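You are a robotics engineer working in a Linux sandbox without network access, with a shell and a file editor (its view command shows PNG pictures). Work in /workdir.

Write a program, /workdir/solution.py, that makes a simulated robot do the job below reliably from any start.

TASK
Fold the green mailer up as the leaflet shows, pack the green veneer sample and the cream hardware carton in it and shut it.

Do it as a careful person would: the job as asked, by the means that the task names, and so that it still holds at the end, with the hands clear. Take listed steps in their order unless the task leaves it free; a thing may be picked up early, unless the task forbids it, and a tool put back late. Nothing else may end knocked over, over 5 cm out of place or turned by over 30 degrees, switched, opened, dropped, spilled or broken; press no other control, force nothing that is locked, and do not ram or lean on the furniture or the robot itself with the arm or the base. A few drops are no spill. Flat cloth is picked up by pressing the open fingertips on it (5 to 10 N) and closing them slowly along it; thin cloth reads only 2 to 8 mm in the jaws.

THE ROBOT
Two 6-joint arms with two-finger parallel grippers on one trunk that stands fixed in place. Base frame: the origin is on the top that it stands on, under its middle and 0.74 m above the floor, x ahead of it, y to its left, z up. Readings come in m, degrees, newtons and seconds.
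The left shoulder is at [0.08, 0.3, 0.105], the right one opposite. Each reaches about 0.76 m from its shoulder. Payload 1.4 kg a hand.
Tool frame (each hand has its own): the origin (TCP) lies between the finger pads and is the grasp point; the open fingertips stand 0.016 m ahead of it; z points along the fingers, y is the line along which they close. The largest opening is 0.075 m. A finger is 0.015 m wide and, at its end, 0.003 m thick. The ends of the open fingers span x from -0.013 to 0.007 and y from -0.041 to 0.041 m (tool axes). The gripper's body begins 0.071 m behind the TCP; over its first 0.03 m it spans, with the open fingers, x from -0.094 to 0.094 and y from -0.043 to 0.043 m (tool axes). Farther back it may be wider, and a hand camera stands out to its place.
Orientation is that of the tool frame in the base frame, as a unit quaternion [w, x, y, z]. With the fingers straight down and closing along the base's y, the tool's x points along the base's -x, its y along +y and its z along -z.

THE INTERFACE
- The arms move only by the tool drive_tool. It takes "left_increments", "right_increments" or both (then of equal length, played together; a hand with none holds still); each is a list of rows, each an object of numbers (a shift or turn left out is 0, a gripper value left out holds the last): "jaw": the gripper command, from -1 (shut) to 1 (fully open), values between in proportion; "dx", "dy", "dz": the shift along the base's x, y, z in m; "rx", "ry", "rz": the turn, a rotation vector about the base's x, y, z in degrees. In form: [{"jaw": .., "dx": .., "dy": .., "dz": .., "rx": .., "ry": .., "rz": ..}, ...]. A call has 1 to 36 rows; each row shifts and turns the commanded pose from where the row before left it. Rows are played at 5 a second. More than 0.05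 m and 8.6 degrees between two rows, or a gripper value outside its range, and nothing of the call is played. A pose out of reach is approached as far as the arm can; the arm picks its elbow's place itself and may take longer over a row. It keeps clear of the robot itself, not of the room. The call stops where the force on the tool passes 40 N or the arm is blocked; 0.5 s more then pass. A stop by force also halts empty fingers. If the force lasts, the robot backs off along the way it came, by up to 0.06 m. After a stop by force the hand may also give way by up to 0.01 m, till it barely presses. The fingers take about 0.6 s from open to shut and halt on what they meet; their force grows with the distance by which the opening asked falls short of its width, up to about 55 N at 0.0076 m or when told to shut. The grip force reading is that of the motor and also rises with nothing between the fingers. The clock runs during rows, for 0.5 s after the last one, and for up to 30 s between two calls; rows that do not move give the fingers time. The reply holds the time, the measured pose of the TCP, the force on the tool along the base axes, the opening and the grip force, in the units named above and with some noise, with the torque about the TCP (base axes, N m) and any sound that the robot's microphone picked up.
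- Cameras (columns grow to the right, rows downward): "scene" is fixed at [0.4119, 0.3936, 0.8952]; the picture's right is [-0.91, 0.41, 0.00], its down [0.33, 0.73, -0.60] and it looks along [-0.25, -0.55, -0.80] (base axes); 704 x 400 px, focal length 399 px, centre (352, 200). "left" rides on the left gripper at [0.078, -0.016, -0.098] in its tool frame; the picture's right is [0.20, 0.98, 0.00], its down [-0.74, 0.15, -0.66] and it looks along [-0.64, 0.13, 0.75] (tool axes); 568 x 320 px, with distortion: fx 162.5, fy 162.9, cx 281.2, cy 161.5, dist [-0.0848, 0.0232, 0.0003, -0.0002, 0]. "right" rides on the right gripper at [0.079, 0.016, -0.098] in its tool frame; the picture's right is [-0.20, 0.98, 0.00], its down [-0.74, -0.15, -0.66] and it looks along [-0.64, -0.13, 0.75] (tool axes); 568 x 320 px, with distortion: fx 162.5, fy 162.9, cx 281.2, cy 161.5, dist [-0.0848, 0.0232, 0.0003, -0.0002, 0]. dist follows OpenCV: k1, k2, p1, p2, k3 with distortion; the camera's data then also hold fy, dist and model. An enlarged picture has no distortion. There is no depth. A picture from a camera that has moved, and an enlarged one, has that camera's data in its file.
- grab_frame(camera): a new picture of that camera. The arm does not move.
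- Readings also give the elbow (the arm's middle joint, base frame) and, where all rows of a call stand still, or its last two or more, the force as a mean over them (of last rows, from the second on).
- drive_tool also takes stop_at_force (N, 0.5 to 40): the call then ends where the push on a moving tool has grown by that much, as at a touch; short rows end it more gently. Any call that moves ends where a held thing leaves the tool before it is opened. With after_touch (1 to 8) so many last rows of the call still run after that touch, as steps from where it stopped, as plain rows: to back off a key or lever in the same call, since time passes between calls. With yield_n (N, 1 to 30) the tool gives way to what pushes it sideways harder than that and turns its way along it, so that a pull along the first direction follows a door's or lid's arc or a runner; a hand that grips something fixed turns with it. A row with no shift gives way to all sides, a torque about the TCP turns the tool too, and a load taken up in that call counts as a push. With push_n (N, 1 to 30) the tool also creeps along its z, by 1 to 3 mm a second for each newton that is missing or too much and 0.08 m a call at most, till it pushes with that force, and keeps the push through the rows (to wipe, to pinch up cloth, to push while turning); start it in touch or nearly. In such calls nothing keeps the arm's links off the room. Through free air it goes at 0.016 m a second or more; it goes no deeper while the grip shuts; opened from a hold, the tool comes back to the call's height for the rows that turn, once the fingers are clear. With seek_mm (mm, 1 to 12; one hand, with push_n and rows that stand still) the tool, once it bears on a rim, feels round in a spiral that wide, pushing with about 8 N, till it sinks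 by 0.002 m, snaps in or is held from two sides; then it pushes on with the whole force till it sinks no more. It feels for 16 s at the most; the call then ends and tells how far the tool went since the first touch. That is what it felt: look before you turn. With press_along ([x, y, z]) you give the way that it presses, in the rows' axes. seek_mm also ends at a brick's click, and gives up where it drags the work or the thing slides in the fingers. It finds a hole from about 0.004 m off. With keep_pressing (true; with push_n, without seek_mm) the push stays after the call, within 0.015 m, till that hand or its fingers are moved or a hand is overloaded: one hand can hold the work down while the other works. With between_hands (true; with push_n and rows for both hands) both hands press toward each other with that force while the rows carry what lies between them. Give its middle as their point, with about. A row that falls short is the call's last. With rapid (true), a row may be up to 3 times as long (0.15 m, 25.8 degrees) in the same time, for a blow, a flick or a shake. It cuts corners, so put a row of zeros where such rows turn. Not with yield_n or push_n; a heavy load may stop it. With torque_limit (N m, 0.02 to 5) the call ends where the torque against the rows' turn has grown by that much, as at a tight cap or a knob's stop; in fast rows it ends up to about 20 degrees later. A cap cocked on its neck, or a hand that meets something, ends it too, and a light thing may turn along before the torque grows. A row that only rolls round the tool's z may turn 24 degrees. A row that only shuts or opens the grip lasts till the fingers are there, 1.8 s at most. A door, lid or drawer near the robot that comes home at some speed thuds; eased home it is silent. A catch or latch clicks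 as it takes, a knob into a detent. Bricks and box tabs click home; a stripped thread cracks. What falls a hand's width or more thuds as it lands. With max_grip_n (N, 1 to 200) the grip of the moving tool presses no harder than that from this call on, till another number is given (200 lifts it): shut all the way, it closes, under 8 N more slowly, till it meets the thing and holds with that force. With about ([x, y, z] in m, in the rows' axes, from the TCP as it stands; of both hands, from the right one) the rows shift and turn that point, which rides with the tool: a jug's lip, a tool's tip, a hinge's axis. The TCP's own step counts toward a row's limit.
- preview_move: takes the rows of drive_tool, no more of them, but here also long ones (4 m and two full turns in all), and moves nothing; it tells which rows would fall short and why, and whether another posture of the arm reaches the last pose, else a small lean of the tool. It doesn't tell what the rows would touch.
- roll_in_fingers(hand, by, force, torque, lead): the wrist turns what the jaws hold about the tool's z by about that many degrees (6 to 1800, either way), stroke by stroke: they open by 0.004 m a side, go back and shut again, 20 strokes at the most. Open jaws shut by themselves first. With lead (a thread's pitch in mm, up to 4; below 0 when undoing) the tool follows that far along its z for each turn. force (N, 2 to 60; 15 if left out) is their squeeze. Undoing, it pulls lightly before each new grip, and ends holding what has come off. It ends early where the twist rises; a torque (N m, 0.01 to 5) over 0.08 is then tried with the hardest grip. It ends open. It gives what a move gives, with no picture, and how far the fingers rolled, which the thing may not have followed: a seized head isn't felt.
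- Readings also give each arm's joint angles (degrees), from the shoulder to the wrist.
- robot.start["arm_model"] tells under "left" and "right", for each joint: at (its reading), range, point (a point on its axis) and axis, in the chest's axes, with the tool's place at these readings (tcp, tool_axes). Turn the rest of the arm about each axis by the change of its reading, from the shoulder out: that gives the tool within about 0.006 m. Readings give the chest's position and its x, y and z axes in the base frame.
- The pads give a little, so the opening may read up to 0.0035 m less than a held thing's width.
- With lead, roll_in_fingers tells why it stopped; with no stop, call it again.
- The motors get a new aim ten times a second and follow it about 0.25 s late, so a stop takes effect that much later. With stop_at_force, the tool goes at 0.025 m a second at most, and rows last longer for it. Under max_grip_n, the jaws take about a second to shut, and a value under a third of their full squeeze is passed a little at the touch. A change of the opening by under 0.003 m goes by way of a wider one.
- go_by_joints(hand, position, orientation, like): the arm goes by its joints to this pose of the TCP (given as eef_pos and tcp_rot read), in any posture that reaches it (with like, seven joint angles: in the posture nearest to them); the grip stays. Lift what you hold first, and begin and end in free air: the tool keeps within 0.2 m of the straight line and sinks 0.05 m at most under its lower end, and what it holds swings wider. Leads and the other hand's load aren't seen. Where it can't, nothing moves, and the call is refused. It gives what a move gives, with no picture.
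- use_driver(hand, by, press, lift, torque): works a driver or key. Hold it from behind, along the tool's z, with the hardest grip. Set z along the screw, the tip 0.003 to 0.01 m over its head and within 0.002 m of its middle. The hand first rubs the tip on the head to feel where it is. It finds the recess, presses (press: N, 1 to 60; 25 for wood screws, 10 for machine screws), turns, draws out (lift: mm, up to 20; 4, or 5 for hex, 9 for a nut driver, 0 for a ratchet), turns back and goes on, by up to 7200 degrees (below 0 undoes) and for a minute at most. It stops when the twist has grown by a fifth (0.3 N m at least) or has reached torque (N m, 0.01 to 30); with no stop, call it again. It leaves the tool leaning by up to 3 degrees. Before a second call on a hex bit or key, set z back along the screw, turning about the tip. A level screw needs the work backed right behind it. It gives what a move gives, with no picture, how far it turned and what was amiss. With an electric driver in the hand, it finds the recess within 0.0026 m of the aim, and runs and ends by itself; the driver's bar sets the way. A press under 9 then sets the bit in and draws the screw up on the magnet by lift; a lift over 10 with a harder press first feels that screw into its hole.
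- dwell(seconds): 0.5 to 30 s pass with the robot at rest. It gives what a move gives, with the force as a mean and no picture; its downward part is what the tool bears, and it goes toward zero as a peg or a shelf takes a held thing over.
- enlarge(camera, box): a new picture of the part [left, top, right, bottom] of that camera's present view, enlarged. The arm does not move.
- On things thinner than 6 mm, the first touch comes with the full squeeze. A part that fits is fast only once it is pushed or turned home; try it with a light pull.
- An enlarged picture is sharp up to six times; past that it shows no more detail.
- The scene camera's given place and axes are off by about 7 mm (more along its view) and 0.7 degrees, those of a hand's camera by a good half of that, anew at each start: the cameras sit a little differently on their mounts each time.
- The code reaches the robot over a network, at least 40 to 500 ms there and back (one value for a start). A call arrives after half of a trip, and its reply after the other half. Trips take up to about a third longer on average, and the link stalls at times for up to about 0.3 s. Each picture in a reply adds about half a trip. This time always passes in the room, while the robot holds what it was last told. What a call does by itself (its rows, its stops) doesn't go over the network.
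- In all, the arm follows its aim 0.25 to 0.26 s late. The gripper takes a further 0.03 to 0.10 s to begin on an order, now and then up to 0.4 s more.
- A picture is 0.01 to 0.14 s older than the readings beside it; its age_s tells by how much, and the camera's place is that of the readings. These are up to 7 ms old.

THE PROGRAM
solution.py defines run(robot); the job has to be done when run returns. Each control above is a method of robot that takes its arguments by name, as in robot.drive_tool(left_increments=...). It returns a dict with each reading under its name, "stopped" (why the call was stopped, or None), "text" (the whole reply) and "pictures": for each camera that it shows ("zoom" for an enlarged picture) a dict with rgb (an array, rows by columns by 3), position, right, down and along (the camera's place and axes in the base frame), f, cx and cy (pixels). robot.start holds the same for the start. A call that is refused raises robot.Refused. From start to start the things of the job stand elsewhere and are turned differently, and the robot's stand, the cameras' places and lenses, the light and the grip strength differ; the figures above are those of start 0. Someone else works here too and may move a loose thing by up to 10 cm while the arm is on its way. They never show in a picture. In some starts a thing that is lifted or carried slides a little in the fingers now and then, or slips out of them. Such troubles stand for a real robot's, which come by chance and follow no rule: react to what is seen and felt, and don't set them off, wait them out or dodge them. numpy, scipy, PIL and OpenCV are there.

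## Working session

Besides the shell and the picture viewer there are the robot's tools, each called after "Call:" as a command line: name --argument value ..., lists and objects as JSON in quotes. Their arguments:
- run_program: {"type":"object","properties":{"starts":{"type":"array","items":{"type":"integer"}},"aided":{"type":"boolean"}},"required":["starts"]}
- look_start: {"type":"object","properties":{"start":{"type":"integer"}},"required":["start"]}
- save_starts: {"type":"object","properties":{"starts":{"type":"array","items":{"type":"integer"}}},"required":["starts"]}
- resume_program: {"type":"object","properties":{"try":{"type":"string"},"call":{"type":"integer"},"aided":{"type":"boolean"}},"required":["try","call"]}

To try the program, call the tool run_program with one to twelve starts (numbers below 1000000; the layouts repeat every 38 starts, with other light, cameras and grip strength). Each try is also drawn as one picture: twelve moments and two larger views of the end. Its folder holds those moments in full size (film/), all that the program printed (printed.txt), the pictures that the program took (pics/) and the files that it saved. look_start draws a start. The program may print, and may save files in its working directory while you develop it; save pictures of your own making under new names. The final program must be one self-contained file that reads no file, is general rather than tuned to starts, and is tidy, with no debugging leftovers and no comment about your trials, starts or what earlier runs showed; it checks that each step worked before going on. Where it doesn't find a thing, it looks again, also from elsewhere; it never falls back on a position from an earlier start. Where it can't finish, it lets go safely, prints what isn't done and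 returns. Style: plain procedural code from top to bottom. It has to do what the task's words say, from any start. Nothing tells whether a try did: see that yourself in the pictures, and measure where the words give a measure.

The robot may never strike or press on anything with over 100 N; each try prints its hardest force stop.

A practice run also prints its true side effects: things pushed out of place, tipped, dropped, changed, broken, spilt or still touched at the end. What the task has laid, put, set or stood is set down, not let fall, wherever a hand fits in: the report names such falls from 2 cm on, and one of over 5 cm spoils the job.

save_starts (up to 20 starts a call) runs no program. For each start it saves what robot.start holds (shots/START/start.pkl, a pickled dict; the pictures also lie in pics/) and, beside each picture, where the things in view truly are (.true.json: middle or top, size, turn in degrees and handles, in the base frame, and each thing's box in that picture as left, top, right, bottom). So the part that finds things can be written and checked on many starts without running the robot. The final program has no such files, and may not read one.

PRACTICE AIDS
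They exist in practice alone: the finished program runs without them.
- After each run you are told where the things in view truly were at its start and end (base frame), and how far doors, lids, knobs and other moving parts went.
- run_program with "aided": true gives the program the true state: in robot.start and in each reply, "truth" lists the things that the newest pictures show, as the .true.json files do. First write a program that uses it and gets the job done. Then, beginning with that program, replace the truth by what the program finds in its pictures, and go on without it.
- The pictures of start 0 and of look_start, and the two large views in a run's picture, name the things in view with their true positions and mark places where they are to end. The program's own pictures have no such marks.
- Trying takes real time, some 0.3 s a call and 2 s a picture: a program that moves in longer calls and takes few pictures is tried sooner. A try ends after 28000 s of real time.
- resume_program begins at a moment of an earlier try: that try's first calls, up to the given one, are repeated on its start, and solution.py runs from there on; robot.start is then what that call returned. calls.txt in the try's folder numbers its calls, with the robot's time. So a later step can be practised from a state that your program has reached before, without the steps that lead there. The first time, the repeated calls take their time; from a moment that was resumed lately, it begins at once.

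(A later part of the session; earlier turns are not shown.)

Call:
run_program --starts '[3,44,75,45,16,50,28,29,30,32]' --aided true

```text
start 3: the program ran to its end; ended at 1629 s after 591 calls; force stops 0; side effects: none; picture: runs/090_start3/film.png
truly, at the start (base frame, m): green mailer middle [0.244, -0.379, 0.002], turned -10.0 degrees; green veneer sample middle [0.132, 0.093, 0.008], turned -126.0 degrees; green mailer inside top [0.245, -0.375, 0.003], turned -10.0 degrees; cream hardware carton middle [0.575, -0.309, 0.009], turned -67.0 degrees; green mailer front wall middle [0.229, -0.464, 0.002], turned to 0.0 degrees (shut 90.0, open 0.0); green mailer left front ear middle [0.112, -0.442, 0.002], turned to -0.0 degrees (shut 90.0, open 0.0); green mailer right front ear middle [0.348, -0.484, 0.002], turned to -0.0 degrees (shut 90.0, open 0.0); green mailer left outer wall middle [0.117, -0.356, 0.002], turned to -0.0 degrees (shut 90.0, open 0.0); green mailer right outer wall middle [0.371, -0.401, 0.002], turned to -0.0 degrees (shut 90.0, open 0.0); leaflet middle [0.492, -0.003, 0.133], turned -45.0 degrees; green mailer right wall top middle [0.405, -0.407, 0.002], turned to 0.0 degrees (shut 90.0, open 0.0); green mailer left inner wall middle [0.051, -0.345, 0.002], turned to 0.0 degrees (shut 90.0, open 0.0); green mailer right inner wall middle [0.438, -0.413, 0.002], turned to 0.0 degrees (shut 90.0, open 0.0); green mailer back wall middle [0.259, -0.293, 0.002], turned to -0.0 degrees (shut 90.0, open 0.0); green mailer left back ear middle [0.141, -0.274, 0.002], turned to 0.0 degrees (shut 90.0, open 0.0); green mailer right back ear middle [0.377, -0.315, 0.002], turned to 0.0 degrees (shut 90.0, open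 0.0)
truly, at the end (base frame, m): green mailer middle [0.23, -0.057, 0.002], turned -93.0 degrees; green mailer right wall top middle [0.225, -0.152, 0.063], turned to 86.0 degrees (shut 90.0, open 0.0); green mailer right outer wall middle [0.225, -0.156, 0.032], turned to 89.6 degrees (shut 90.0, open 0.0); green mailer right inner wall middle [0.225, -0.148, 0.033], turned to 93.3 degrees (shut 90.0, open 0.0); green mailer right lid wing middle [0.227, -0.143, 0.038], turned to 92.8 degrees (shut 90.0, open 0.0); green mailer left wall top middle [0.235, 0.038, 0.063], turned to 86.3 degrees (shut 90.0, open 0.0); green mailer left outer wall middle [0.235, 0.041, 0.032], turned to 89.6 degrees (shut 90.0, open 0.0); green mailer left lid wing middle [0.235, 0.029, 0.038], turned to 92.6 degrees (shut 90.0, open 0.0); green mailer left inner wall middle [0.234, 0.034, 0.033], turned to 93.0 degrees (shut 90.0, open 0.0); green mailer lid middle [0.231, -0.057, 0.06], turned to 91.9 degrees (shut 90.0, open 0.0); green mailer front wall middle [0.173, -0.054, 0.032], turned to 89.8 degrees (shut 90.0, open 0.0); green mailer tuck flap middle [0.176, -0.054, 0.031], turned to 87.6 degrees (shut 90.0, open 0.0); green mailer back wall middle [0.286, -0.06, 0.032], turned to 90.5 degrees (shut 90.0, open 0.0); leaflet middle [0.493, -0.004, 0.133], turned -45.0 degrees
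truly, parts that move: green mailer front wall turns from 90 (shut) to 0 (open) degrees: 0 at the start, 0 to 91.2 on the way, 89.8 at the end; green mailer left front ear turns from 90 (shut) to 0 (open) degrees: -0 at the start, -0.1 to 90 on the way, 89.5 at the end; green mailer right front ear turns from 90 (shut) to 0 (open) degrees: -0 at the start, -0.1 to 105.4 on the way, 89.5 at the end; green mailer left outer wall turns from 90 (shut) to 0 (open) degrees: -0 at the start, -0 to 90.2 on the way, 89.6 at the end; green mailer right outer wall turns from 90 (shut) to 0 (open) degrees: -0 at the start, -0 to 91.5 on the way, 89.6 at the end; green mailer right wall top turns from 90 (shut) to 0 (open) degrees: 0 at the start, -0.1 to 98 on the way, 86 at the end; green mailer left inner wall turns from 90 (shut) to 0 (open) degrees: 0 at the start, -0.8 to 106.4 on the way, 93 at the end; green mailer right inner wall turns from 90 (shut) to 0 (open) degrees: 0 at the start, 0 to 106.9 on the way, 93.3 at the end
The mailer is folded, packed and shut.

start 44: the program ran to its end; ended at 1456 s after 587 calls; force stops 1, the hardest at 40 N; side effects: none; picture: runs/090_start44/film.png
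truly, at the start (base frame, m): green mailer middle [0.275, -0.36, 0.002], turned -12.0 degrees; green veneer sample middle [0.165, 0.16, 0.008], turned -63.0 degrees; green mailer inside top [0.276, -0.356, 0.003], turned -12.0 degrees; cream hardware carton middle [0.555, -0.418, 0.009], turned 20.0 degrees; green mailer front wall middle [0.257, -0.445, 0.002], turned to 0.0 degrees (shut 90.0, open 0.0); green mailer left front ear middle [0.14, -0.418, 0.002], turned to -0.0 degrees (shut 90.0, open 0.0); green mailer right front ear middle [0.374, -0.469, 0.002], turned to -0.0 degrees (shut 90.0, open 0.0); green mailer left outer wall middle [0.149, -0.333, 0.002], turned to -0.0 degrees (shut 90.0, open 0.0); green mailer left wall top middle [0.116, -0.325, 0.002], turned to 0.0 degrees (shut 90.0, open 0.0); green mailer right outer wall middle [0.401, -0.388, 0.002], turned to -0.0 degrees (shut 90.0, open 0.0); green mailer left inner wall middle [0.084, -0.318, 0.002], turned to 0.0 degrees (shut 90.0, open 0.0); green mailer right wall top middle [0.434, -0.395, 0.002], turned to 0.0 degrees (shut 90.0, open 0.0); green mailer right inner wall middle [0.467, -0.402, 0.002], turned to 0.0 degrees (shut 90.0, open 0.0); green mailer back wall middle [0.294, -0.275, 0.002], turned to -0.0 degrees (shut 90.0, open 0.0); green mailer tuck flap middle [0.329, -0.112, 0.002], turned to -0.0 degrees (shut 90.0, open 0.0); green mailer left back ear middle [0.176, -0.251, 0.002], turned to 0.0 degrees (shut 90.0, open 0.0)
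truly, at the end (base frame, m): green mailer left wall top middle [0.255, -0.002, 0.063], turned to 86.9 degrees (shut 90.0, open 0.0); green mailer right wall top middle [0.226, -0.19, 0.063], turned to 87.5 degrees (shut 90.0, open 0.0); green mailer left outer wall middle [0.256, 0.002, 0.032], turned to 89.6 degrees (shut 90.0, open 0.0); green mailer left inner wall middle [0.255, -0.005, 0.033], turned to 92.4 degrees (shut 90.0, open 0.0); green mailer left lid wing middle [0.255, -0.011, 0.038], turned to 92.4 degrees (shut 90.0, open 0.0); green mailer right outer wall middle [0.226, -0.193, 0.032], turned to 89.6 degrees (shut 90.0, open 0.0); green mailer right inner wall middle [0.227, -0.186, 0.033], turned to 91.8 degrees (shut 90.0, open 0.0); green mailer right lid wing middle [0.228, -0.181, 0.038], turned to 92.4 degrees (shut 90.0, open 0.0); green mailer lid middle [0.241, -0.096, 0.06], turned to 91.6 degrees (shut 90.0, open 0.0); green mailer front wall middle [0.185, -0.087, 0.032], turned to 89.5 degrees (shut 90.0, open 0.0); green mailer tuck flap middle [0.188, -0.087, 0.031], turned to 88.0 degrees (shut 90.0, open 0.0); green mailer back wall middle [0.296, -0.104, 0.032], turned to 90.9 degrees (shut 90.0, open 0.0); leaflet middle [0.547, -0.065, 0.133], turned -45.0 degrees
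truly, parts that move: green mailer front wall turns from 90 (shut) to 0 (open) degrees: 0 at the start, 0 to 91.2 on the way, 89.5 at the end; green mailer left front ear turns from 90 (shut) to 0 (open) degrees: -0 at the start, -6.1 to 89.6 on the way, 89.5 at the end; green mailer right front ear turns from 90 (shut) to 0 (open) degrees: -0 at the start, -0.2 to 97 on the way, 89.5 at the end; green mailer left outer wall turns from 90 (shut) to 0 (open) degrees: -0 at the start, -0.6 to 90 on the way, 89.6 at the end; green mailer left wall top turns from 90 (shut) to 0 (open) degrees: 0 at the start, -0.1 to 87.7 on the way, 86.9 at the end; green mailer right outer wall turns from 90 (shut) to 0 (open) degrees: -0 at the start, -0 to 90.9 on the way, 89.6 at the end; green mailer left inner wall turns from 90 (shut) to 0 (open) degrees: 0 at the start, -0.1 to 105.5 on the way, 92.4 at the end; green mailer right wall top turns from 90 (shut) to 0 (open) degrees: 0 at the start, -0.1 to 98.1 on the way, 87.5 at the end
Raise front wall: a move was cut short.
Fold ear: the front wall is not in the jaws.
The mailer is folded, packed and shut.

start 75: the program ran to its end; ended at 1423 s after 638 calls; force stops 0; side effects: none; picture: runs/090_start75/film.png
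truly, at the start (base frame, m): green mailer middle [0.236, -0.37, 0.002], turned -35.0 degrees; green veneer sample middle [0.214, -0.043, 0.008], turned 22.0 degrees; green mailer inside top [0.238, -0.367, 0.003], turned -35.0 degrees; cream hardware carton middle [0.568, -0.326, 0.009], turned -171.0 degrees; green mailer right front ear middle [0.284, -0.509, 0.002], turned to -0.0 degrees (shut 90.0, open 0.0); green mailer front wall middle [0.186, -0.441, 0.002], turned to 0.0 degrees (shut 90.0, open 0.0); green mailer right outer wall middle [0.341, -0.445, 0.002], turned to -0.0 degrees (shut 90.0, open 0.0); green mailer right wall top middle [0.369, -0.464, 0.002], turned to 0.0 degrees (shut 90.0, open 0.0); green mailer right inner wall middle [0.396, -0.483, 0.002], turned to 0.0 degrees (shut 90.0, open 0.0); green mailer left front ear middle [0.089, -0.37, 0.002], turned to -0.0 degrees (shut 90.0, open 0.0); green mailer right back ear middle [0.383, -0.369, 0.002], turned to 0.0 degrees (shut 90.0, open 0.0); green mailer left outer wall middle [0.131, -0.295, 0.002], turned to -0.0 degrees (shut 90.0, open 0.0); green mailer back wall middle [0.286, -0.299, 0.002], turned to -0.0 degrees (shut 90.0, open 0.0); green mailer left wall top middle [0.103, -0.276, 0.002], turned to 0.0 degrees (shut 90.0, open 0.0); green mailer left inner wall middle [0.076, -0.256, 0.002], turned to 0.0 degrees (shut 90.0, open 0.0); leaflet middle [0.566, -0.071, 0.133], turned -43.0 degrees
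truly, at the end (base frame, m): green mailer middle [0.274, -0.06, 0.002], turned -69.0 degrees; green veneer sample middle [0.273, -0.053, 0.011], turned 108.0 degrees; cream hardware carton middle [0.273, -0.057, 0.028], turned -72.0 degrees; green mailer left lid wing middle [0.25, 0.024, 0.085], turned to 91.2 degrees (shut 90.0, open 0.0); green mailer left wall top middle [0.239, 0.029, 0.063], turned to 84.1 degrees (shut 90.0, open 0.0); green mailer left outer wall middle [0.238, 0.032, 0.032], turned to 89.6 degrees (shut 90.0, open 0.0); green mailer left inner wall middle [0.241, 0.025, 0.033], turned to 95.2 degrees (shut 90.0, open 0.0); green mailer lid middle [0.296, -0.051, 0.101], turned to 52.0 degrees (shut 90.0, open 0.0); green mailer tuck flap middle [0.237, -0.074, 0.129], turned to 66.1 degrees (shut 90.0, open 0.0); green mailer back wall middle [0.33, -0.038, 0.032], turned to 83.7 degrees (shut 90.0, open 0.0); green mailer right wall top middle [0.309, -0.148, 0.063], turned to 86.7 degrees (shut 90.0, open 0.0); green mailer right lid wing middle [0.313, -0.137, 0.085], turned to 91.6 degrees (shut 90.0, open 0.0); green mailer right front ear middle [0.28, -0.16, 0.03], turned to 89.5 degrees (shut 90.0, open 0.0); green mailer right outer wall middle [0.31, -0.151, 0.032], turned to 89.5 degrees (shut 90.0, open 0.0); green mailer front wall middle [0.222, -0.08, 0.032], turned to 91.1 degrees (shut 90.0, open 0.0); green mailer right inner wall middle [0.308, -0.145, 0.033], turned to 92.6 degrees (shut 90.0, open 0.0)
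truly, parts that move: green mailer right front ear turns from 90 (shut) to 0 (open) degrees: -0 at the start, -0.1 to 117.3 on the way, 89.5 at the end; green mailer front wall turns from 90 (shut) to 0 (open) degrees: 0 at the start, 0 to 91.3 on the way, 91.1 at the end; green mailer right outer wall turns from 90 (shut) to 0 (open) degrees: -0 at the start, -0 to 92.6 on the way, 89.5 at the end; green mailer right wall top turns from 90 (shut) to 0 (open) degrees: 0 at the start, -0.1 to 97.9 on the way, 86.7 at the end; green mailer right inner wall turns from 90 (shut) to 0 (open) degrees: 0 at the start, 0 to 107.8 on the way, 92.6 at the end; green mailer left front ear turns from 90 (shut) to 0 (open) degrees: -0 at the start, -1.5 to 89.8 on the way, 89.5 at the end; green mailer right back ear turns from 90 (shut) to 0 (open) degrees: 0 at the start, 0 to 96.4 on the way, 89.4 at the end; green mailer left outer wall turns from 90 (shut) to 0 (open) degrees: -0 at the start, -0.5 to 90.2 on the way, 89.6 at the end
Overfold back wall: a move was cut short.
Stopped because the lid panel is not folded: the mailer is not shut.

start 45: the program ran to its end; ended at 1518 s after 596 calls; force stops 0; side effects: none; picture: runs/090_start45/film.png
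truly, at the start (base frame, m): green mailer middle [0.165, -0.179, 0.002], turned -14.0 degrees; green veneer sample middle [0.0, 0.168, 0.008], turned -25.0 degrees; green mailer inside top [0.166, -0.175, 0.003], turned -14.0 degrees; cream hardware carton middle [0.455, -0.31, 0.009], turned 107.0 degrees; green mailer right inner wall middle [0.355, -0.228, 0.002], turned to 0.0 degrees (shut 90.0, open 0.0); green mailer right wall top middle [0.323, -0.219, 0.002], turned to 0.0 degrees (shut 90.0, open 0.0); green mailer right outer wall middle [0.29, -0.211, 0.002], turned to -0.0 degrees (shut 90.0, open 0.0); green mailer right front ear middle [0.26, -0.292, 0.002], turned to -0.0 degrees (shut 90.0, open 0.0); green mailer tuck flap middle [0.228, 0.067, 0.002], turned to -0.0 degrees (shut 90.0, open 0.0); green mailer right back ear middle [0.303, -0.126, 0.002], turned to 0.0 degrees (shut 90.0, open 0.0); leaflet middle [0.522, -0.041, 0.133], turned -49.0 degrees; green mailer front wall middle [0.144, -0.263, 0.002], turned to 0.0 degrees (shut 90.0, open 0.0); green mailer right lid wing middle [0.314, -0.038, 0.002], turned to 0.0 degrees (shut 90.0, open 0.0); green mailer lid middle [0.208, -0.012, 0.002], turned to -0.0 degrees (shut 90.0, open 0.0); green mailer back wall middle [0.187, -0.095, 0.002], turned to -0.0 degrees (shut 90.0, open 0.0); green mailer left lid wing middle [0.102, 0.016, 0.002], turned to 0.0 degrees (shut 90.0, open 0.0)
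truly, at the end (base frame, m): green mailer middle [0.213, -0.044, 0.002], turned -75.0 degrees; green mailer right wall top middle [0.237, -0.137, 0.063], turned to 86.5 degrees (shut 90.0, open 0.0); green mailer right outer wall middle [0.237, -0.14, 0.032], turned to 89.6 degrees (shut 90.0, open 0.0); green mailer right inner wall middle [0.236, -0.133, 0.033], turned to 92.8 degrees (shut 90.0, open 0.0); green mailer left wall top middle [0.189, 0.048, 0.063], turned to 84.2 degrees (shut 90.0, open 0.0); green mailer right lid wing middle [0.235, -0.128, 0.038], turned to 92.1 degrees (shut 90.0, open 0.0); green mailer left back ear middle [0.219, 0.055, 0.03], turned to 89.5 degrees (shut 90.0, open 0.0); green mailer left outer wall middle [0.188, 0.051, 0.032], turned to 89.6 degrees (shut 90.0, open 0.0); green mailer left lid wing middle [0.192, 0.039, 0.038], turned to 92.2 degrees (shut 90.0, open 0.0); green mailer left inner wall middle [0.19, 0.044, 0.033], turned to 95.1 degrees (shut 90.0, open 0.0); green mailer left front ear middle [0.158, 0.04, 0.031], turned to 89.5 degrees (shut 90.0, open 0.0); green mailer lid middle [0.213, -0.044, 0.06], turned to 91.3 degrees (shut 90.0, open 0.0); green mailer front wall middle [0.158, -0.059, 0.032], turned to 89.1 degrees (shut 90.0, open 0.0); green mailer back wall middle [0.267, -0.03, 0.032], turned to 91.1 degrees (shut 90.0, open 0.0); green mailer tuck flap middle [0.161, -0.058, 0.031], turned to 88.3 degrees (shut 90.0, open 0.0)
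truly, parts that move: green mailer right inner wall turns from 90 (shut) to 0 (open) degrees: 0 at the start, -0.5 to 107.5 on the way, 92.8 at the end; green mailer right wall top turns from 90 (shut) to 0 (open) degrees: 0 at the start, -0.6 to 95.8 on the way, 86.5 at the end; green mailer right outer wall turns from 90 (shut) to 0 (open) degrees: -0 at the start, -0 to 92.1 on the way, 89.6 at the end; green mailer right front ear turns from 90 (shut) to 0 (open) degrees: -0 at the start, -0.1 to 106.4 on the way, 89.5 at the end; green mailer tuck flap turns from 90 (shut) to 0 (open) degrees: -0 at the start, -3.5 to 112.4 on the way, 88.3 at the end; green mailer right back ear turns from 90 (shut) to 0 (open) degrees: 0 at the start, 0 to 95.2 on the way, 89.5 at the end; green mailer front wall turns from 90 (shut) to 0 (open) degrees: 0 at the start, 0 to 91.2 on the way, 89.1 at the end; green mailer right lid wing turns from 90 (shut) to 0 (open) degrees: 0 at the start, 0 to 172 on the way, 92.1 at the end
Put aside: no hand can grip the veneer sample.
Put aside: no hand can grip the veneer sample.
Put aside: no hand can grip the veneer sample.
Put aside: no hand can grip the veneer sample.
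The mailer is folded, packed and shut.

start 16: the program ran to its end; ended at 1346 s after 589 calls; force stops 0; side effects: none; picture: runs/090_start16/film.png
truly, at the start (base frame, m): green mailer middle [0.222, -0.151, 0.002], turned 102.0 degrees; green veneer sample middle [0.04, -0.478, 0.008], turned 167.0 degrees; green mailer inside top [0.218, -0.152, 0.003], turned 102.0 degrees; cream hardware carton middle [0.016, 0.163, 0.009], turned -76.0 degrees; green mailer left front ear middle [0.33, -0.251, 0.002], turned to -0.0 degrees (shut 90.0, open 0.0); green mailer left inner wall middle [0.262, -0.343, 0.002], turned to 0.0 degrees (shut 90.0, open 0.0); green mailer left wall top middle [0.255, -0.311, 0.002], turned to 0.0 degrees (shut 90.0, open 0.0); green mailer left outer wall middle [0.248, -0.278, 0.002], turned to -0.0 degrees (shut 90.0, open 0.0); green mailer front wall middle [0.307, -0.134, 0.002], turned to 0.0 degrees (shut 90.0, open 0.0); green mailer left back ear middle [0.163, -0.286, 0.002], turned to 0.0 degrees (shut 90.0, open 0.0); green mailer back wall middle [0.137, -0.169, 0.002], turned to -0.0 degrees (shut 90.0, open 0.0); green mailer right front ear middle [0.281, -0.017, 0.002], turned to -0.0 degrees (shut 90.0, open 0.0); green mailer right inner wall middle [0.182, 0.041, 0.002], turned to 0.0 degrees (shut 90.0, open 0.0); green mailer left lid wing middle [0.075, -0.294, 0.002], turned to 0.0 degrees (shut 90.0, open 0.0); green mailer right outer wall middle [0.196, -0.025, 0.002], turned to -0.0 degrees (shut 90.0, open 0.0); green mailer right wall top middle [0.189, 0.008, 0.002], turned to 0.0 degrees (shut 90.0, open 0.0)
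truly, at the end (base frame, m): green mailer middle [0.275, -0.043, 0.002], turned -79.0 degrees; green veneer sample middle [0.275, -0.037, 0.011], turned 101.0 degrees; green mailer inside top [0.279, -0.042, 0.003], turned -79.0 degrees; cream hardware carton middle [0.272, -0.047, 0.028], turned -78.0 degrees; green mailer right wall top middle [0.293, -0.136, 0.063], turned to 85.7 degrees (shut 90.0, open 0.0); green mailer right inner wall middle [0.292, -0.132, 0.033], turned to 93.6 degrees (shut 90.0, open 0.0); green mailer right outer wall middle [0.294, -0.139, 0.032], turned to 89.5 degrees (shut 90.0, open 0.0); green mailer front wall middle [0.218, -0.054, 0.032], turned to 88.0 degrees (shut 90.0, open 0.0); green mailer right back ear middle [0.327, -0.129, 0.033], turned to 89.4 degrees (shut 90.0, open 0.0); green mailer right lid wing middle [0.361, -0.137, 0.118], turned to 0.1 degrees (shut 90.0, open 0.0); green mailer back wall middle [0.334, -0.031, 0.032], turned to 83.7 degrees (shut 90.0, open 0.0); green mailer lid middle [0.34, -0.03, 0.117], turned to 2.7 degrees (shut 90.0, open 0.0); green mailer tuck flap middle [0.345, -0.029, 0.199], turned to 0.0 degrees (shut 90.0, open 0.0); green mailer left wall top middle [0.257, 0.051, 0.063], turned to 85.6 degrees (shut 90.0, open 0.0); green mailer left inner wall middle [0.257, 0.047, 0.033], turned to 93.7 degrees (shut 90.0, open 0.0); green mailer left outer wall middle [0.256, 0.054, 0.032], turned to 89.5 degrees (shut 90.0, open 0.0)
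truly, parts that move: green mailer left front ear turns from 90 (shut) to 0 (open) degrees: -0 at the start, -0.2 to 106.9 on the way, 89.5 at the end; green mailer left inner wall turns from 90 (shut) to 0 (open) degrees: 0 at the start, 0 to 108.2 on the way, 93.7 at the end; green mailer left wall top turns from 90 (shut) to 0 (open) degrees: 0 at the start, -0.1 to 93.4 on the way, 85.6 at the end; green mailer left outer wall turns from 90 (shut) to 0 (open) degrees: -0 at the start, -0.2 to 94.4 on the way, 89.5 at the end; green mailer front wall turns from 90 (shut) to 0 (open) degrees: 0 at the start, 0 to 90.7 on the way, 88 at the end; green mailer left back ear turns from 90 (shut) to 0 (open) degrees: 0 at the start, 0 to 103.4 on the way, 89.4 at the end; green mailer back wall turns from 90 (shut) to 0 (open) degrees: -0 at the start, -0.3 to 86.9 on the way, 83.7 at the end; green mailer right front ear turns from 90 (shut) to 0 (open) degrees: -0 at the start, -0.1 to 89.5 on the way, 89.5 at the end
Put aside: the load has slipped out of the jaws.
Put in: the load has slipped out of the jaws.
Stopped because the wing- panel is not folded: the mailer is not shut.

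start 50: the program ran to its end; ended at 1477 s after 581 calls; force stops 0; side effects: none; picture: runs/090_start50/film.png
truly, at the start (base frame, m): green mailer middle [0.296, -0.371, 0.002], turned -30.0 degrees; green veneer sample middle [0.148, 0.008, 0.008], turned 57.0 degrees; green mailer inside top [0.298, -0.368, 0.003], turned -30.0 degrees; cream hardware carton middle [0.579, -0.592, 0.009], turned 75.0 degrees; green mailer front wall middle [0.252, -0.446, 0.002], turned to 0.0 degrees (shut 90.0, open 0.0); green mailer right front ear middle [0.356, -0.506, 0.002], turned to -0.0 degrees (shut 90.0, open 0.0); leaflet middle [0.448, 0.032, 0.133], turned -39.0 degrees; green mailer left front ear middle [0.149, -0.384, 0.002], turned to -0.0 degrees (shut 90.0, open 0.0); green mailer right outer wall middle [0.407, -0.436, 0.002], turned to -0.0 degrees (shut 90.0, open 0.0); green mailer right wall top middle [0.437, -0.454, 0.002], turned to 0.0 degrees (shut 90.0, open 0.0); green mailer right inner wall middle [0.465, -0.47, 0.002], turned to 0.0 degrees (shut 90.0, open 0.0); green mailer left outer wall middle [0.185, -0.306, 0.002], turned to -0.0 degrees (shut 90.0, open 0.0); green mailer left wall top middle [0.156, -0.289, 0.002], turned to 0.0 degrees (shut 90.0, open 0.0); green mailer left inner wall middle [0.127, -0.272, 0.002], turned to 0.0 degrees (shut 90.0, open 0.0); green mailer back wall middle [0.34, -0.296, 0.002], turned to -0.0 degrees (shut 90.0, open 0.0); green mailer right back ear middle [0.443, -0.358, 0.002], turned to 0.0 degrees (shut 90.0, open 0.0)
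truly, at the end (base frame, m): green mailer right wall top middle [0.202, -0.172, 0.063], turned to 85.0 degrees (shut 90.0, open 0.0); green mailer right outer wall middle [0.202, -0.175, 0.032], turned to 89.6 degrees (shut 90.0, open 0.0); green mailer right inner wall middle [0.202, -0.168, 0.033], turned to 94.3 degrees (shut 90.0, open 0.0); green mailer right lid wing middle [0.204, -0.163, 0.038], turned to 92.7 degrees (shut 90.0, open 0.0); green mailer left wall top middle [0.214, 0.018, 0.063], turned to 81.7 degrees (shut 90.0, open 0.0); green mailer left outer wall middle [0.214, 0.021, 0.032], turned to 89.6 degrees (shut 90.0, open 0.0); leaflet middle [0.448, 0.032, 0.133], turned -38.0 degrees; green mailer left lid wing middle [0.214, 0.009, 0.038], turned to 92.4 degrees (shut 90.0, open 0.0); green mailer left inner wall middle [0.213, 0.014, 0.034], turned to 97.5 degrees (shut 90.0, open 0.0); green mailer lid middle [0.209, -0.077, 0.06], turned to 91.8 degrees (shut 90.0, open 0.0); green mailer back wall middle [0.264, -0.08, 0.032], turned to 90.6 degrees (shut 90.0, open 0.0); green mailer tuck flap middle [0.154, -0.074, 0.031], turned to 87.7 degrees (shut 90.0, open 0.0); green mailer front wall middle [0.151, -0.073, 0.032], turned to 89.6 degrees (shut 90.0, open 0.0)
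truly, parts that move: green mailer front wall turns from 90 (shut) to 0 (open) degrees: 0 at the start, 0 to 91.2 on the way, 89.6 at the end; green mailer right front ear turns from 90 (shut) to 0 (open) degrees: -0 at the start, -0.1 to 116.5 on the way, 89.5 at the end; green mailer left front ear turns from 90 (shut) to 0 (open) degrees: -0 at the start, -5.9 to 89.5 on the way, 89.5 at the end; green mailer right outer wall turns from 90 (shut) to 0 (open) degrees: -0 at the start, -0 to 92.2 on the way, 89.6 at the end; green mailer right wall top turns from 90 (shut) to 0 (open) degrees: 0 at the start, -0.1 to 98.1 on the way, 85 at the end; green mailer right inner wall turns from 90 (shut) to 0 (open) degrees: 0 at the start, -0.1 to 108.3 on the way, 94.3 at the end; green mailer left outer wall turns from 90 (shut) to 0 (open) degrees: -0 at the start, -0 to 89.9 on the way, 89.6 at the end; green mailer left wall top turns from 90 (shut) to 0 (open) degrees: 0 at the start, 0 to 82.9 on the way, 81.7 at the end
Put in: the load has slipped out of the jaws.
The mailer is folded, packed and shut.

start 28: the program ran to its end; ended at 167 s after 79 calls; force stops 0; side effects: none; picture: runs/090_start28/film.png
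truly, at the start (base frame, m): green mailer middle [0.212, -0.203, 0.002], turned 79.0 degrees; green veneer sample middle [0.037, -0.57, 0.008], turned -27.0 degrees; green mailer inside top [0.208, -0.202, 0.003], turned 79.0 degrees; cream hardware carton middle [0.19, 0.08, 0.009], turned 113.0 degrees; green mailer front wall middle [0.297, -0.22, 0.002], turned to 0.0 degrees (shut 90.0, open 0.0); green mailer left front ear middle [0.273, -0.337, 0.002], turned to -0.0 degrees (shut 90.0, open 0.0); green mailer right front ear middle [0.319, -0.102, 0.002], turned to -0.0 degrees (shut 90.0, open 0.0); green mailer left outer wall middle [0.187, -0.33, 0.002], turned to -0.0 degrees (shut 90.0, open 0.0); green mailer left wall top middle [0.181, -0.363, 0.002], turned to 0.0 degrees (shut 90.0, open 0.0); green mailer left inner wall middle [0.174, -0.396, 0.002], turned to 0.0 degrees (shut 90.0, open 0.0); green mailer right outer wall middle [0.237, -0.077, 0.002], turned to -0.0 degrees (shut 90.0, open 0.0); green mailer back wall middle [0.126, -0.187, 0.002], turned to -0.0 degrees (shut 90.0, open 0.0); green mailer left back ear middle [0.105, -0.305, 0.002], turned to 0.0 degrees (shut 90.0, open 0.0); green mailer right wall top middle [0.243, -0.043, 0.002], turned to 0.0 degrees (shut 90.0, open 0.0); green mailer right inner wall middle [0.249, -0.011, 0.002], turned to 0.0 degrees (shut 90.0, open 0.0); green mailer right back ear middle [0.151, -0.069, 0.002], turned to 0.0 degrees (shut 90.0, open 0.0)
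truly, at the end (base frame, m): green mailer middle [0.202, -0.198, 0.002], turned 79.0 degrees; green veneer sample middle [0.037, -0.57, 0.008], turned -27.0 degrees; green mailer inside top [0.198, -0.198, 0.003], turned 79.0 degrees; cream hardware carton middle [-0.06, -0.454, 0.009], turned -135.0 degrees; green mailer front wall middle [0.281, -0.213, 0.019], turned to 35.6 degrees (shut 90.0, open 0.0); green mailer left front ear middle [0.258, -0.331, 0.018], turned to 0.0 degrees (shut 90.0, open 0.0); green mailer back wall middle [0.116, -0.182, 0.002], turned to -0.0 degrees (shut 90.0, open 0.0); green mailer left outer wall middle [0.178, -0.325, 0.002], turned to 0.4 degrees (shut 90.0, open 0.0); green mailer right front ear middle [0.303, -0.095, 0.018], turned to 0.0 degrees (shut 90.0, open 0.0); green mailer right outer wall middle [0.225, -0.072, 0.002], turned to 0.5 degrees (shut 90.0, open 0.0); green mailer left wall top middle [0.172, -0.359, 0.002], turned to -0.1 degrees (shut 90.0, open 0.0); green mailer left back ear middle [0.095, -0.301, 0.002], turned to 0.3 degrees (shut 90.0, open 0.0); green mailer right back ear middle [0.139, -0.065, 0.002], turned to 0.4 degrees (shut 90.0, open 0.0); green mailer right wall top middle [0.232, -0.038, 0.002], turned to -0.1 degrees (shut 90.0, open 0.0); green mailer left inner wall middle [0.166, -0.391, 0.002], turned to -0.1 degrees (shut 90.0, open 0.0); green mailer lid middle [0.032, -0.167, 0.002], turned to 0.0 degrees (shut 90.0, open 0.0)
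truly, parts that move: green mailer front wall turns from 90 (shut) to 0 (open) degrees: 0 at the start, 0 to 67.3 on the way, 35.6 at the end; green mailer left front ear turns from 90 (shut) to 0 (open) degrees: -0 at the start, -0 to -0 on the way, 0 at the end; green mailer right front ear turns from 90 (shut) to 0 (open) degrees: -0 at the start, -0 to -0 on the way, 0 at the end; green mailer left outer wall turns from 90 (shut) to 0 (open) degrees: -0 at the start, -0 to 0.8 on the way, 0.4 at the end; green mailer left wall top turns from 90 (shut) to 0 (open) degrees: 0 at the start, -0.1 to 0 on the way, -0.1 at the end; green mailer left inner wall turns from 90 (shut) to 0 (open) degrees: 0 at the start, -0.1 to 0 on the way, -0.1 at the end; green mailer right outer wall turns from 90 (shut) to 0 (open) degrees: -0 at the start, -0 to 0.6 on the way, 0.5 at the end; green mailer back wall turns from 90 (shut) to 0 (open) degrees: -0 at the start, -0.1 to -0 on the way, -0 at the end
Raise front wall: a move was cut short.
Stopped because a move was cut short: the mailer is not folded up or packed or shut.

start 29: the program ran to its end; ended at 1207 s after 534 calls; force stops 0; side effects: none; picture: runs/090_start29/film.png
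truly, at the start (base frame, m): green mailer middle [0.199, 0.148, 0.002], turned 116.0 degrees; green veneer sample middle [0.172, -0.171, 0.008], turned -71.0 degrees; green mailer inside top [0.195, 0.146, 0.003], turned 116.0 degrees; cream hardware carton middle [0.158, 0.495, 0.009], turned -5.0 degrees; green mailer front wall middle [0.277, 0.186, 0.002], turned to 0.0 degrees (shut 90.0, open 0.0); green mailer right front ear middle [0.224, 0.293, 0.002], turned to -0.0 degrees (shut 90.0, open 0.0); green mailer left front ear middle [0.328, 0.077, 0.002], turned to -0.0 degrees (shut 90.0, open 0.0); green mailer right outer wall middle [0.143, 0.264, 0.002], turned to -0.0 degrees (shut 90.0, open 0.0); green mailer right wall top middle [0.129, 0.295, 0.002], turned to 0.0 degrees (shut 90.0, open 0.0); green mailer right inner wall middle [0.114, 0.325, 0.002], turned to 0.0 degrees (shut 90.0, open 0.0); green mailer left inner wall middle [0.284, -0.029, 0.002], turned to 0.0 degrees (shut 90.0, open 0.0); green mailer left outer wall middle [0.255, 0.032, 0.002], turned to -0.0 degrees (shut 90.0, open 0.0); green mailer left wall top middle [0.27, 0.001, 0.002], turned to 0.0 degrees (shut 90.0, open 0.0); green mailer back wall middle [0.12, 0.11, 0.002], turned to -0.0 degrees (shut 90.0, open 0.0); green mailer right back ear middle [0.07, 0.219, 0.002], turned to 0.0 degrees (shut 90.0, open 0.0); green mailer left back ear middle [0.174, 0.003, 0.002], turned to 0.0 degrees (shut 90.0, open 0.0)
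truly, at the end (base frame, m): green mailer middle [0.248, -0.048, 0.002], turned -82.0 degrees; green veneer sample middle [0.245, -0.046, 0.011], turned -82.0 degrees; cream hardware carton middle [0.247, -0.048, 0.028], turned -81.0 degrees; green mailer right wall top middle [0.262, -0.143, 0.063], turned to 90.6 degrees (shut 90.0, open 0.0); green mailer right outer wall middle [0.262, -0.146, 0.032], turned to 89.6 degrees (shut 90.0, open 0.0); green mailer right inner wall middle [0.261, -0.139, 0.032], turned to 88.7 degrees (shut 90.0, open 0.0); green mailer right lid wing middle [0.262, -0.133, 0.038], turned to 92.1 degrees (shut 90.0, open 0.0); green mailer right back ear middle [0.293, -0.138, 0.031], turned to 89.5 degrees (shut 90.0, open 0.0); green mailer left wall top middle [0.234, 0.046, 0.063], turned to 90.3 degrees (shut 90.0, open 0.0); green mailer lid middle [0.249, -0.048, 0.06], turned to 92.0 degrees (shut 90.0, open 0.0); green mailer front wall middle [0.192, -0.056, 0.032], turned to 89.8 degrees (shut 90.0, open 0.0); green mailer tuck flap middle [0.195, -0.056, 0.031], turned to 87.5 degrees (shut 90.0, open 0.0); green mailer left outer wall middle [0.234, 0.049, 0.032], turned to 89.5 degrees (shut 90.0, open 0.0); green mailer left back ear middle [0.265, 0.05, 0.031], turned to 89.5 degrees (shut 90.0, open 0.0); green mailer left inner wall middle [0.235, 0.042, 0.033], turned to 89.1 degrees (shut 90.0, open 0.0); green mailer left lid wing middle [0.237, 0.037, 0.038], turned to 92.1 degrees (shut 90.0, open 0.0)
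truly, parts that move: green mailer front wall turns from 90 (shut) to 0 (open) degrees: 0 at the start, 0 to 94.5 on the way, 89.8 at the end; green mailer right front ear turns from 90 (shut) to 0 (open) degrees: -0 at the start, -0.1 to 109.6 on the way, 89.5 at the end; green mailer left front ear turns from 90 (shut) to 0 (open) degrees: -0 at the start, -0.6 to 89.7 on the way, 89.5 at the end; green mailer right outer wall turns from 90 (shut) to 0 (open) degrees: -0 at the start, -0 to 92 on the way, 89.6 at the end; green mailer right wall top turns from 90 (shut) to 0 (open) degrees: 0 at the start, -0.1 to 98.1 on the way, 90.6 at the end; green mailer right inner wall turns from 90 (shut) to 0 (open) degrees: 0 at the start, -0.1 to 108.6 on the way, 88.7 at the end; green mailer left inner wall turns from 90 (shut) to 0 (open) degrees: 0 at the start, -0.1 to 107.1 on the way, 89.1 at the end; green mailer left outer wall turns from 90 (shut) to 0 (open) degrees: -0 at the start, -0 to 90 on the way, 89.5 at the end
Put aside: the load has slipped out of the jaws.
Put aside: the load has slipped out of the jaws.
The mailer is folded, packed and shut.

start 30: the program ran to its end; ended at 1119 s after 466 calls; force stops 1, the hardest at 40 N; side effects: none; picture: runs/090_start30/film.png
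truly, at the start (base frame, m): green mailer middle [0.21, 0.204, 0.002], turned 73.0 degrees; green veneer sample middle [0.082, -0.135, 0.008], turned 63.0 degrees; green mailer inside top [0.206, 0.205, 0.003], turned 73.0 degrees; cream hardware carton middle [0.069, 0.485, 0.009], turned 68.0 degrees; green mailer right front ear middle [0.328, 0.293, 0.002], turned to -0.0 degrees (shut 90.0, open 0.0); green mailer right outer wall middle [0.249, 0.327, 0.002], turned to -0.0 degrees (shut 90.0, open 0.0); green mailer right wall top middle [0.259, 0.359, 0.002], turned to 0.0 degrees (shut 90.0, open 0.0); green mailer front wall middle [0.293, 0.178, 0.002], turned to 0.0 degrees (shut 90.0, open 0.0); green mailer right inner wall middle [0.269, 0.391, 0.002], turned to 0.0 degrees (shut 90.0, open 0.0); green mailer right back ear middle [0.164, 0.344, 0.002], turned to 0.0 degrees (shut 90.0, open 0.0); green mailer left front ear middle [0.256, 0.064, 0.002], turned to -0.0 degrees (shut 90.0, open 0.0); green mailer back wall middle [0.127, 0.23, 0.002], turned to -0.0 degrees (shut 90.0, open 0.0); green mailer left outer wall middle [0.171, 0.081, 0.002], turned to -0.0 degrees (shut 90.0, open 0.0); green mailer right lid wing middle [0.078, 0.36, 0.002], turned to 0.0 degrees (shut 90.0, open 0.0); green mailer left wall top middle [0.161, 0.049, 0.002], turned to 0.0 degrees (shut 90.0, open 0.0); green mailer lid middle [0.045, 0.256, 0.002], turned to -0.0 degrees (shut 90.0, open 0.0)
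truly, at the end (base frame, m): green mailer middle [0.215, -0.001, 0.002], turned -71.0 degrees; green mailer right wall top middle [0.245, -0.091, 0.062], turned to 93.8 degrees (shut 90.0, open 0.0); green mailer right outer wall middle [0.246, -0.094, 0.032], turned to 89.6 degrees (shut 90.0, open 0.0); green mailer right lid wing middle [0.243, -0.082, 0.038], turned to 92.0 degrees (shut 90.0, open 0.0); green mailer lid middle [0.215, -0.001, 0.06], turned to 91.4 degrees (shut 90.0, open 0.0); green mailer left wall top middle [0.184, 0.089, 0.063], turned to 90.6 degrees (shut 90.0, open 0.0); green mailer front wall middle [0.161, -0.019, 0.032], turned to 89.3 degrees (shut 90.0, open 0.0); green mailer tuck flap middle [0.164, -0.018, 0.031], turned to 88.2 degrees (shut 90.0, open 0.0); green mailer left outer wall middle [0.183, 0.092, 0.032], turned to 89.6 degrees (shut 90.0, open 0.0); green mailer left inner wall middle [0.185, 0.086, 0.032], turned to 88.7 degrees (shut 90.0, open 0.0); green mailer left lid wing middle [0.187, 0.081, 0.038], turned to 92.2 degrees (shut 90.0, open 0.0); green mailer back wall middle [0.267, 0.017, 0.032], turned to 91.0 degrees (shut 90.0, open 0.0); leaflet middle [-0.186, 0.329, 0.133], turned 82.0 degrees
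truly, parts that move: green mailer right front ear turns from 90 (shut) to 0 (open) degrees: -0 at the start, -0.2 to 100 on the way, 89.5 at the end; green mailer right outer wall turns from 90 (shut) to 0 (open) degrees: -0 at the start, -0 to 91.3 on the way, 89.6 at the end; green mailer right wall top turns from 90 (shut) to 0 (open) degrees: 0 at the start, -0.1 to 98.4 on the way, 93.8 at the end; green mailer front wall turns from 90 (shut) to 0 (open) degrees: 0 at the start, 0 to 91.2 on the way, 89.3 at the end; green mailer right inner wall turns from 90 (shut) to 0 (open) degrees: 0 at the start, 0 to 107 on the way, 85.5 at the end; green mailer right back ear turns from 90 (shut) to 0 (open) degrees: 0 at the start, 0 to 94.6 on the way, 89.5 at the end; green mailer left front ear turns from 90 (shut) to 0 (open) degrees: -0 at the start, -1.5 to 89.6 on the way, 89.5 at the end; green mailer back wall turns from 90 (shut) to 0 (open) degrees: -0 at the start, -0.1 to 91.3 on the way, 91 at the end
Raise front wall: a move was cut short.
The mailer is folded, packed and shut.

start 32: the program ran to its end; ended at 1287 s after 478 calls; force stops 0; side effects: none; picture: runs/090_start32/film.png
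truly, at the start (base frame, m): green mailer middle [0.211, -0.147, 0.002], turned 102.0 degrees; green veneer sample middle [0.1, -0.493, 0.008], turned -87.0 degrees; green mailer inside top [0.207, -0.148, 0.003], turned 102.0 degrees; cream hardware carton middle [0.269, 0.149, 0.009], turned -29.0 degrees; green mailer left front ear middle [0.32, -0.247, 0.002], turned to -0.0 degrees (shut 90.0, open 0.0); green mailer left inner wall middle [0.252, -0.339, 0.002], turned to 0.0 degrees (shut 90.0, open 0.0); green mailer left wall top middle [0.245, -0.307, 0.002], turned to 0.0 degrees (shut 90.0, open 0.0); green mailer left outer wall middle [0.238, -0.273, 0.002], turned to -0.0 degrees (shut 90.0, open 0.0); green mailer front wall middle [0.296, -0.129, 0.002], turned to 0.0 degrees (shut 90.0, open 0.0); green mailer left back ear middle [0.152, -0.282, 0.002], turned to 0.0 degrees (shut 90.0, open 0.0); green mailer back wall middle [0.126, -0.165, 0.002], turned to -0.0 degrees (shut 90.0, open 0.0); green mailer right front ear middle [0.27, -0.012, 0.002], turned to -0.0 degrees (shut 90.0, open 0.0); green mailer left lid wing middle [0.064, -0.29, 0.002], turned to 0.0 degrees (shut 90.0, open 0.0); green mailer right inner wall middle [0.17, 0.045, 0.002], turned to 0.0 degrees (shut 90.0, open 0.0); green mailer right outer wall middle [0.184, -0.021, 0.002], turned to -0.0 degrees (shut 90.0, open 0.0); green mailer right wall top middle [0.177, 0.012, 0.002], turned to 0.0 degrees (shut 90.0, open 0.0)
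truly, at the end (base frame, m): green mailer middle [0.206, 0.009, 0.002], turned -105.0 degrees; green mailer left wall top middle [0.23, 0.101, 0.063], turned to 85.9 degrees (shut 90.0, open 0.0); green mailer right wall top middle [0.181, -0.083, 0.062], turned to 93.1 degrees (shut 90.0, open 0.0); green mailer left outer wall middle [0.231, 0.104, 0.032], turned to 89.6 degrees (shut 90.0, open 0.0); green mailer right outer wall middle [0.18, -0.086, 0.032], turned to 89.6 degrees (shut 90.0, open 0.0); green mailer left inner wall middle [0.229, 0.098, 0.033], turned to 93.4 degrees (shut 90.0, open 0.0); green mailer left lid wing middle [0.229, 0.093, 0.038], turned to 89.1 degrees (shut 90.0, open 0.0); green mailer right inner wall middle [0.182, -0.079, 0.032], turned to 86.2 degrees (shut 90.0, open 0.0)
truly, parts that move: green mailer left front ear turns from 90 (shut) to 0 (open) degrees: -0 at the start, -0.3 to 107.9 on the way, 89.5 at the end; green mailer left inner wall turns from 90 (shut) to 0 (open) degrees: 0 at the start, -0.1 to 107.9 on the way, 93.4 at the end; green mailer left wall top turns from 90 (shut) to 0 (open) degrees: 0 at the start, -0.1 to 97.7 on the way, 85.9 at the end; green mailer left outer wall turns from 90 (shut) to 0 (open) degrees: -0 at the start, -0 to 92 on the way, 89.6 at the end; green mailer front wall turns from 90 (shut) to 0 (open) degrees: 0 at the start, 0 to 91.2 on the way, 89.6 at the end; green mailer left back ear turns from 90 (shut) to 0 (open) degrees: 0 at the start, 0 to 96.3 on the way, 89.5 at the end; green mailer back wall turns from 90 (shut) to 0 (open) degrees: -0 at the start, -0.1 to 91.3 on the way, 90.7 at the end; green mailer right front ear turns from 90 (shut) to 0 (open)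 degrees: -0 at the start, -1 to 89.7 on the way, 89.5 at the end
The mailer is folded, packed and shut.
```

```bash
cd /workdir && wc src/* && ./lt 90 28 | tail -40
```

```text
   186   1143   7552 src/1_arm.py
   146    989   7469 src/2_box.py
   249   1398  11543 src/3_move.py
   237   1589  11400 src/4_see.py
   154   1178   9275 src/4b_find.py
   265   2445  15455 src/5_folds.py
   152   1050   8191 src/6_plan.py
   250   1595  13128 src/7_look.py
   404   1871  16978 src/8_steps.py
   146    847   7105 src/8b_items.py
   117    520   4775 src/9_run.py
  2306  14625 112871 total
28: #45rafrwa #57rafrwa ! 59 right hand out of reach (row 30: the arm would meet the E#61 A MOVE WAS CUT SHORT ! 65 right hand out of reach (row 5: the arm would meet the  E#67 A MOVE WAS CUT SHORT ! 68 right hand out of reach (row 3: the arm would meet the  E#70 A MOVE WAS CUT SHORT ! 74 right hand out of reach (row 3: the arm would meet the  E#76 A MOVE WAS CUT SHORT ! 77 right hand out of reach (row 3: the arm would meet the  E#79 A MOVE WAS CUT SHORT END#79 t167 real235 F3
```

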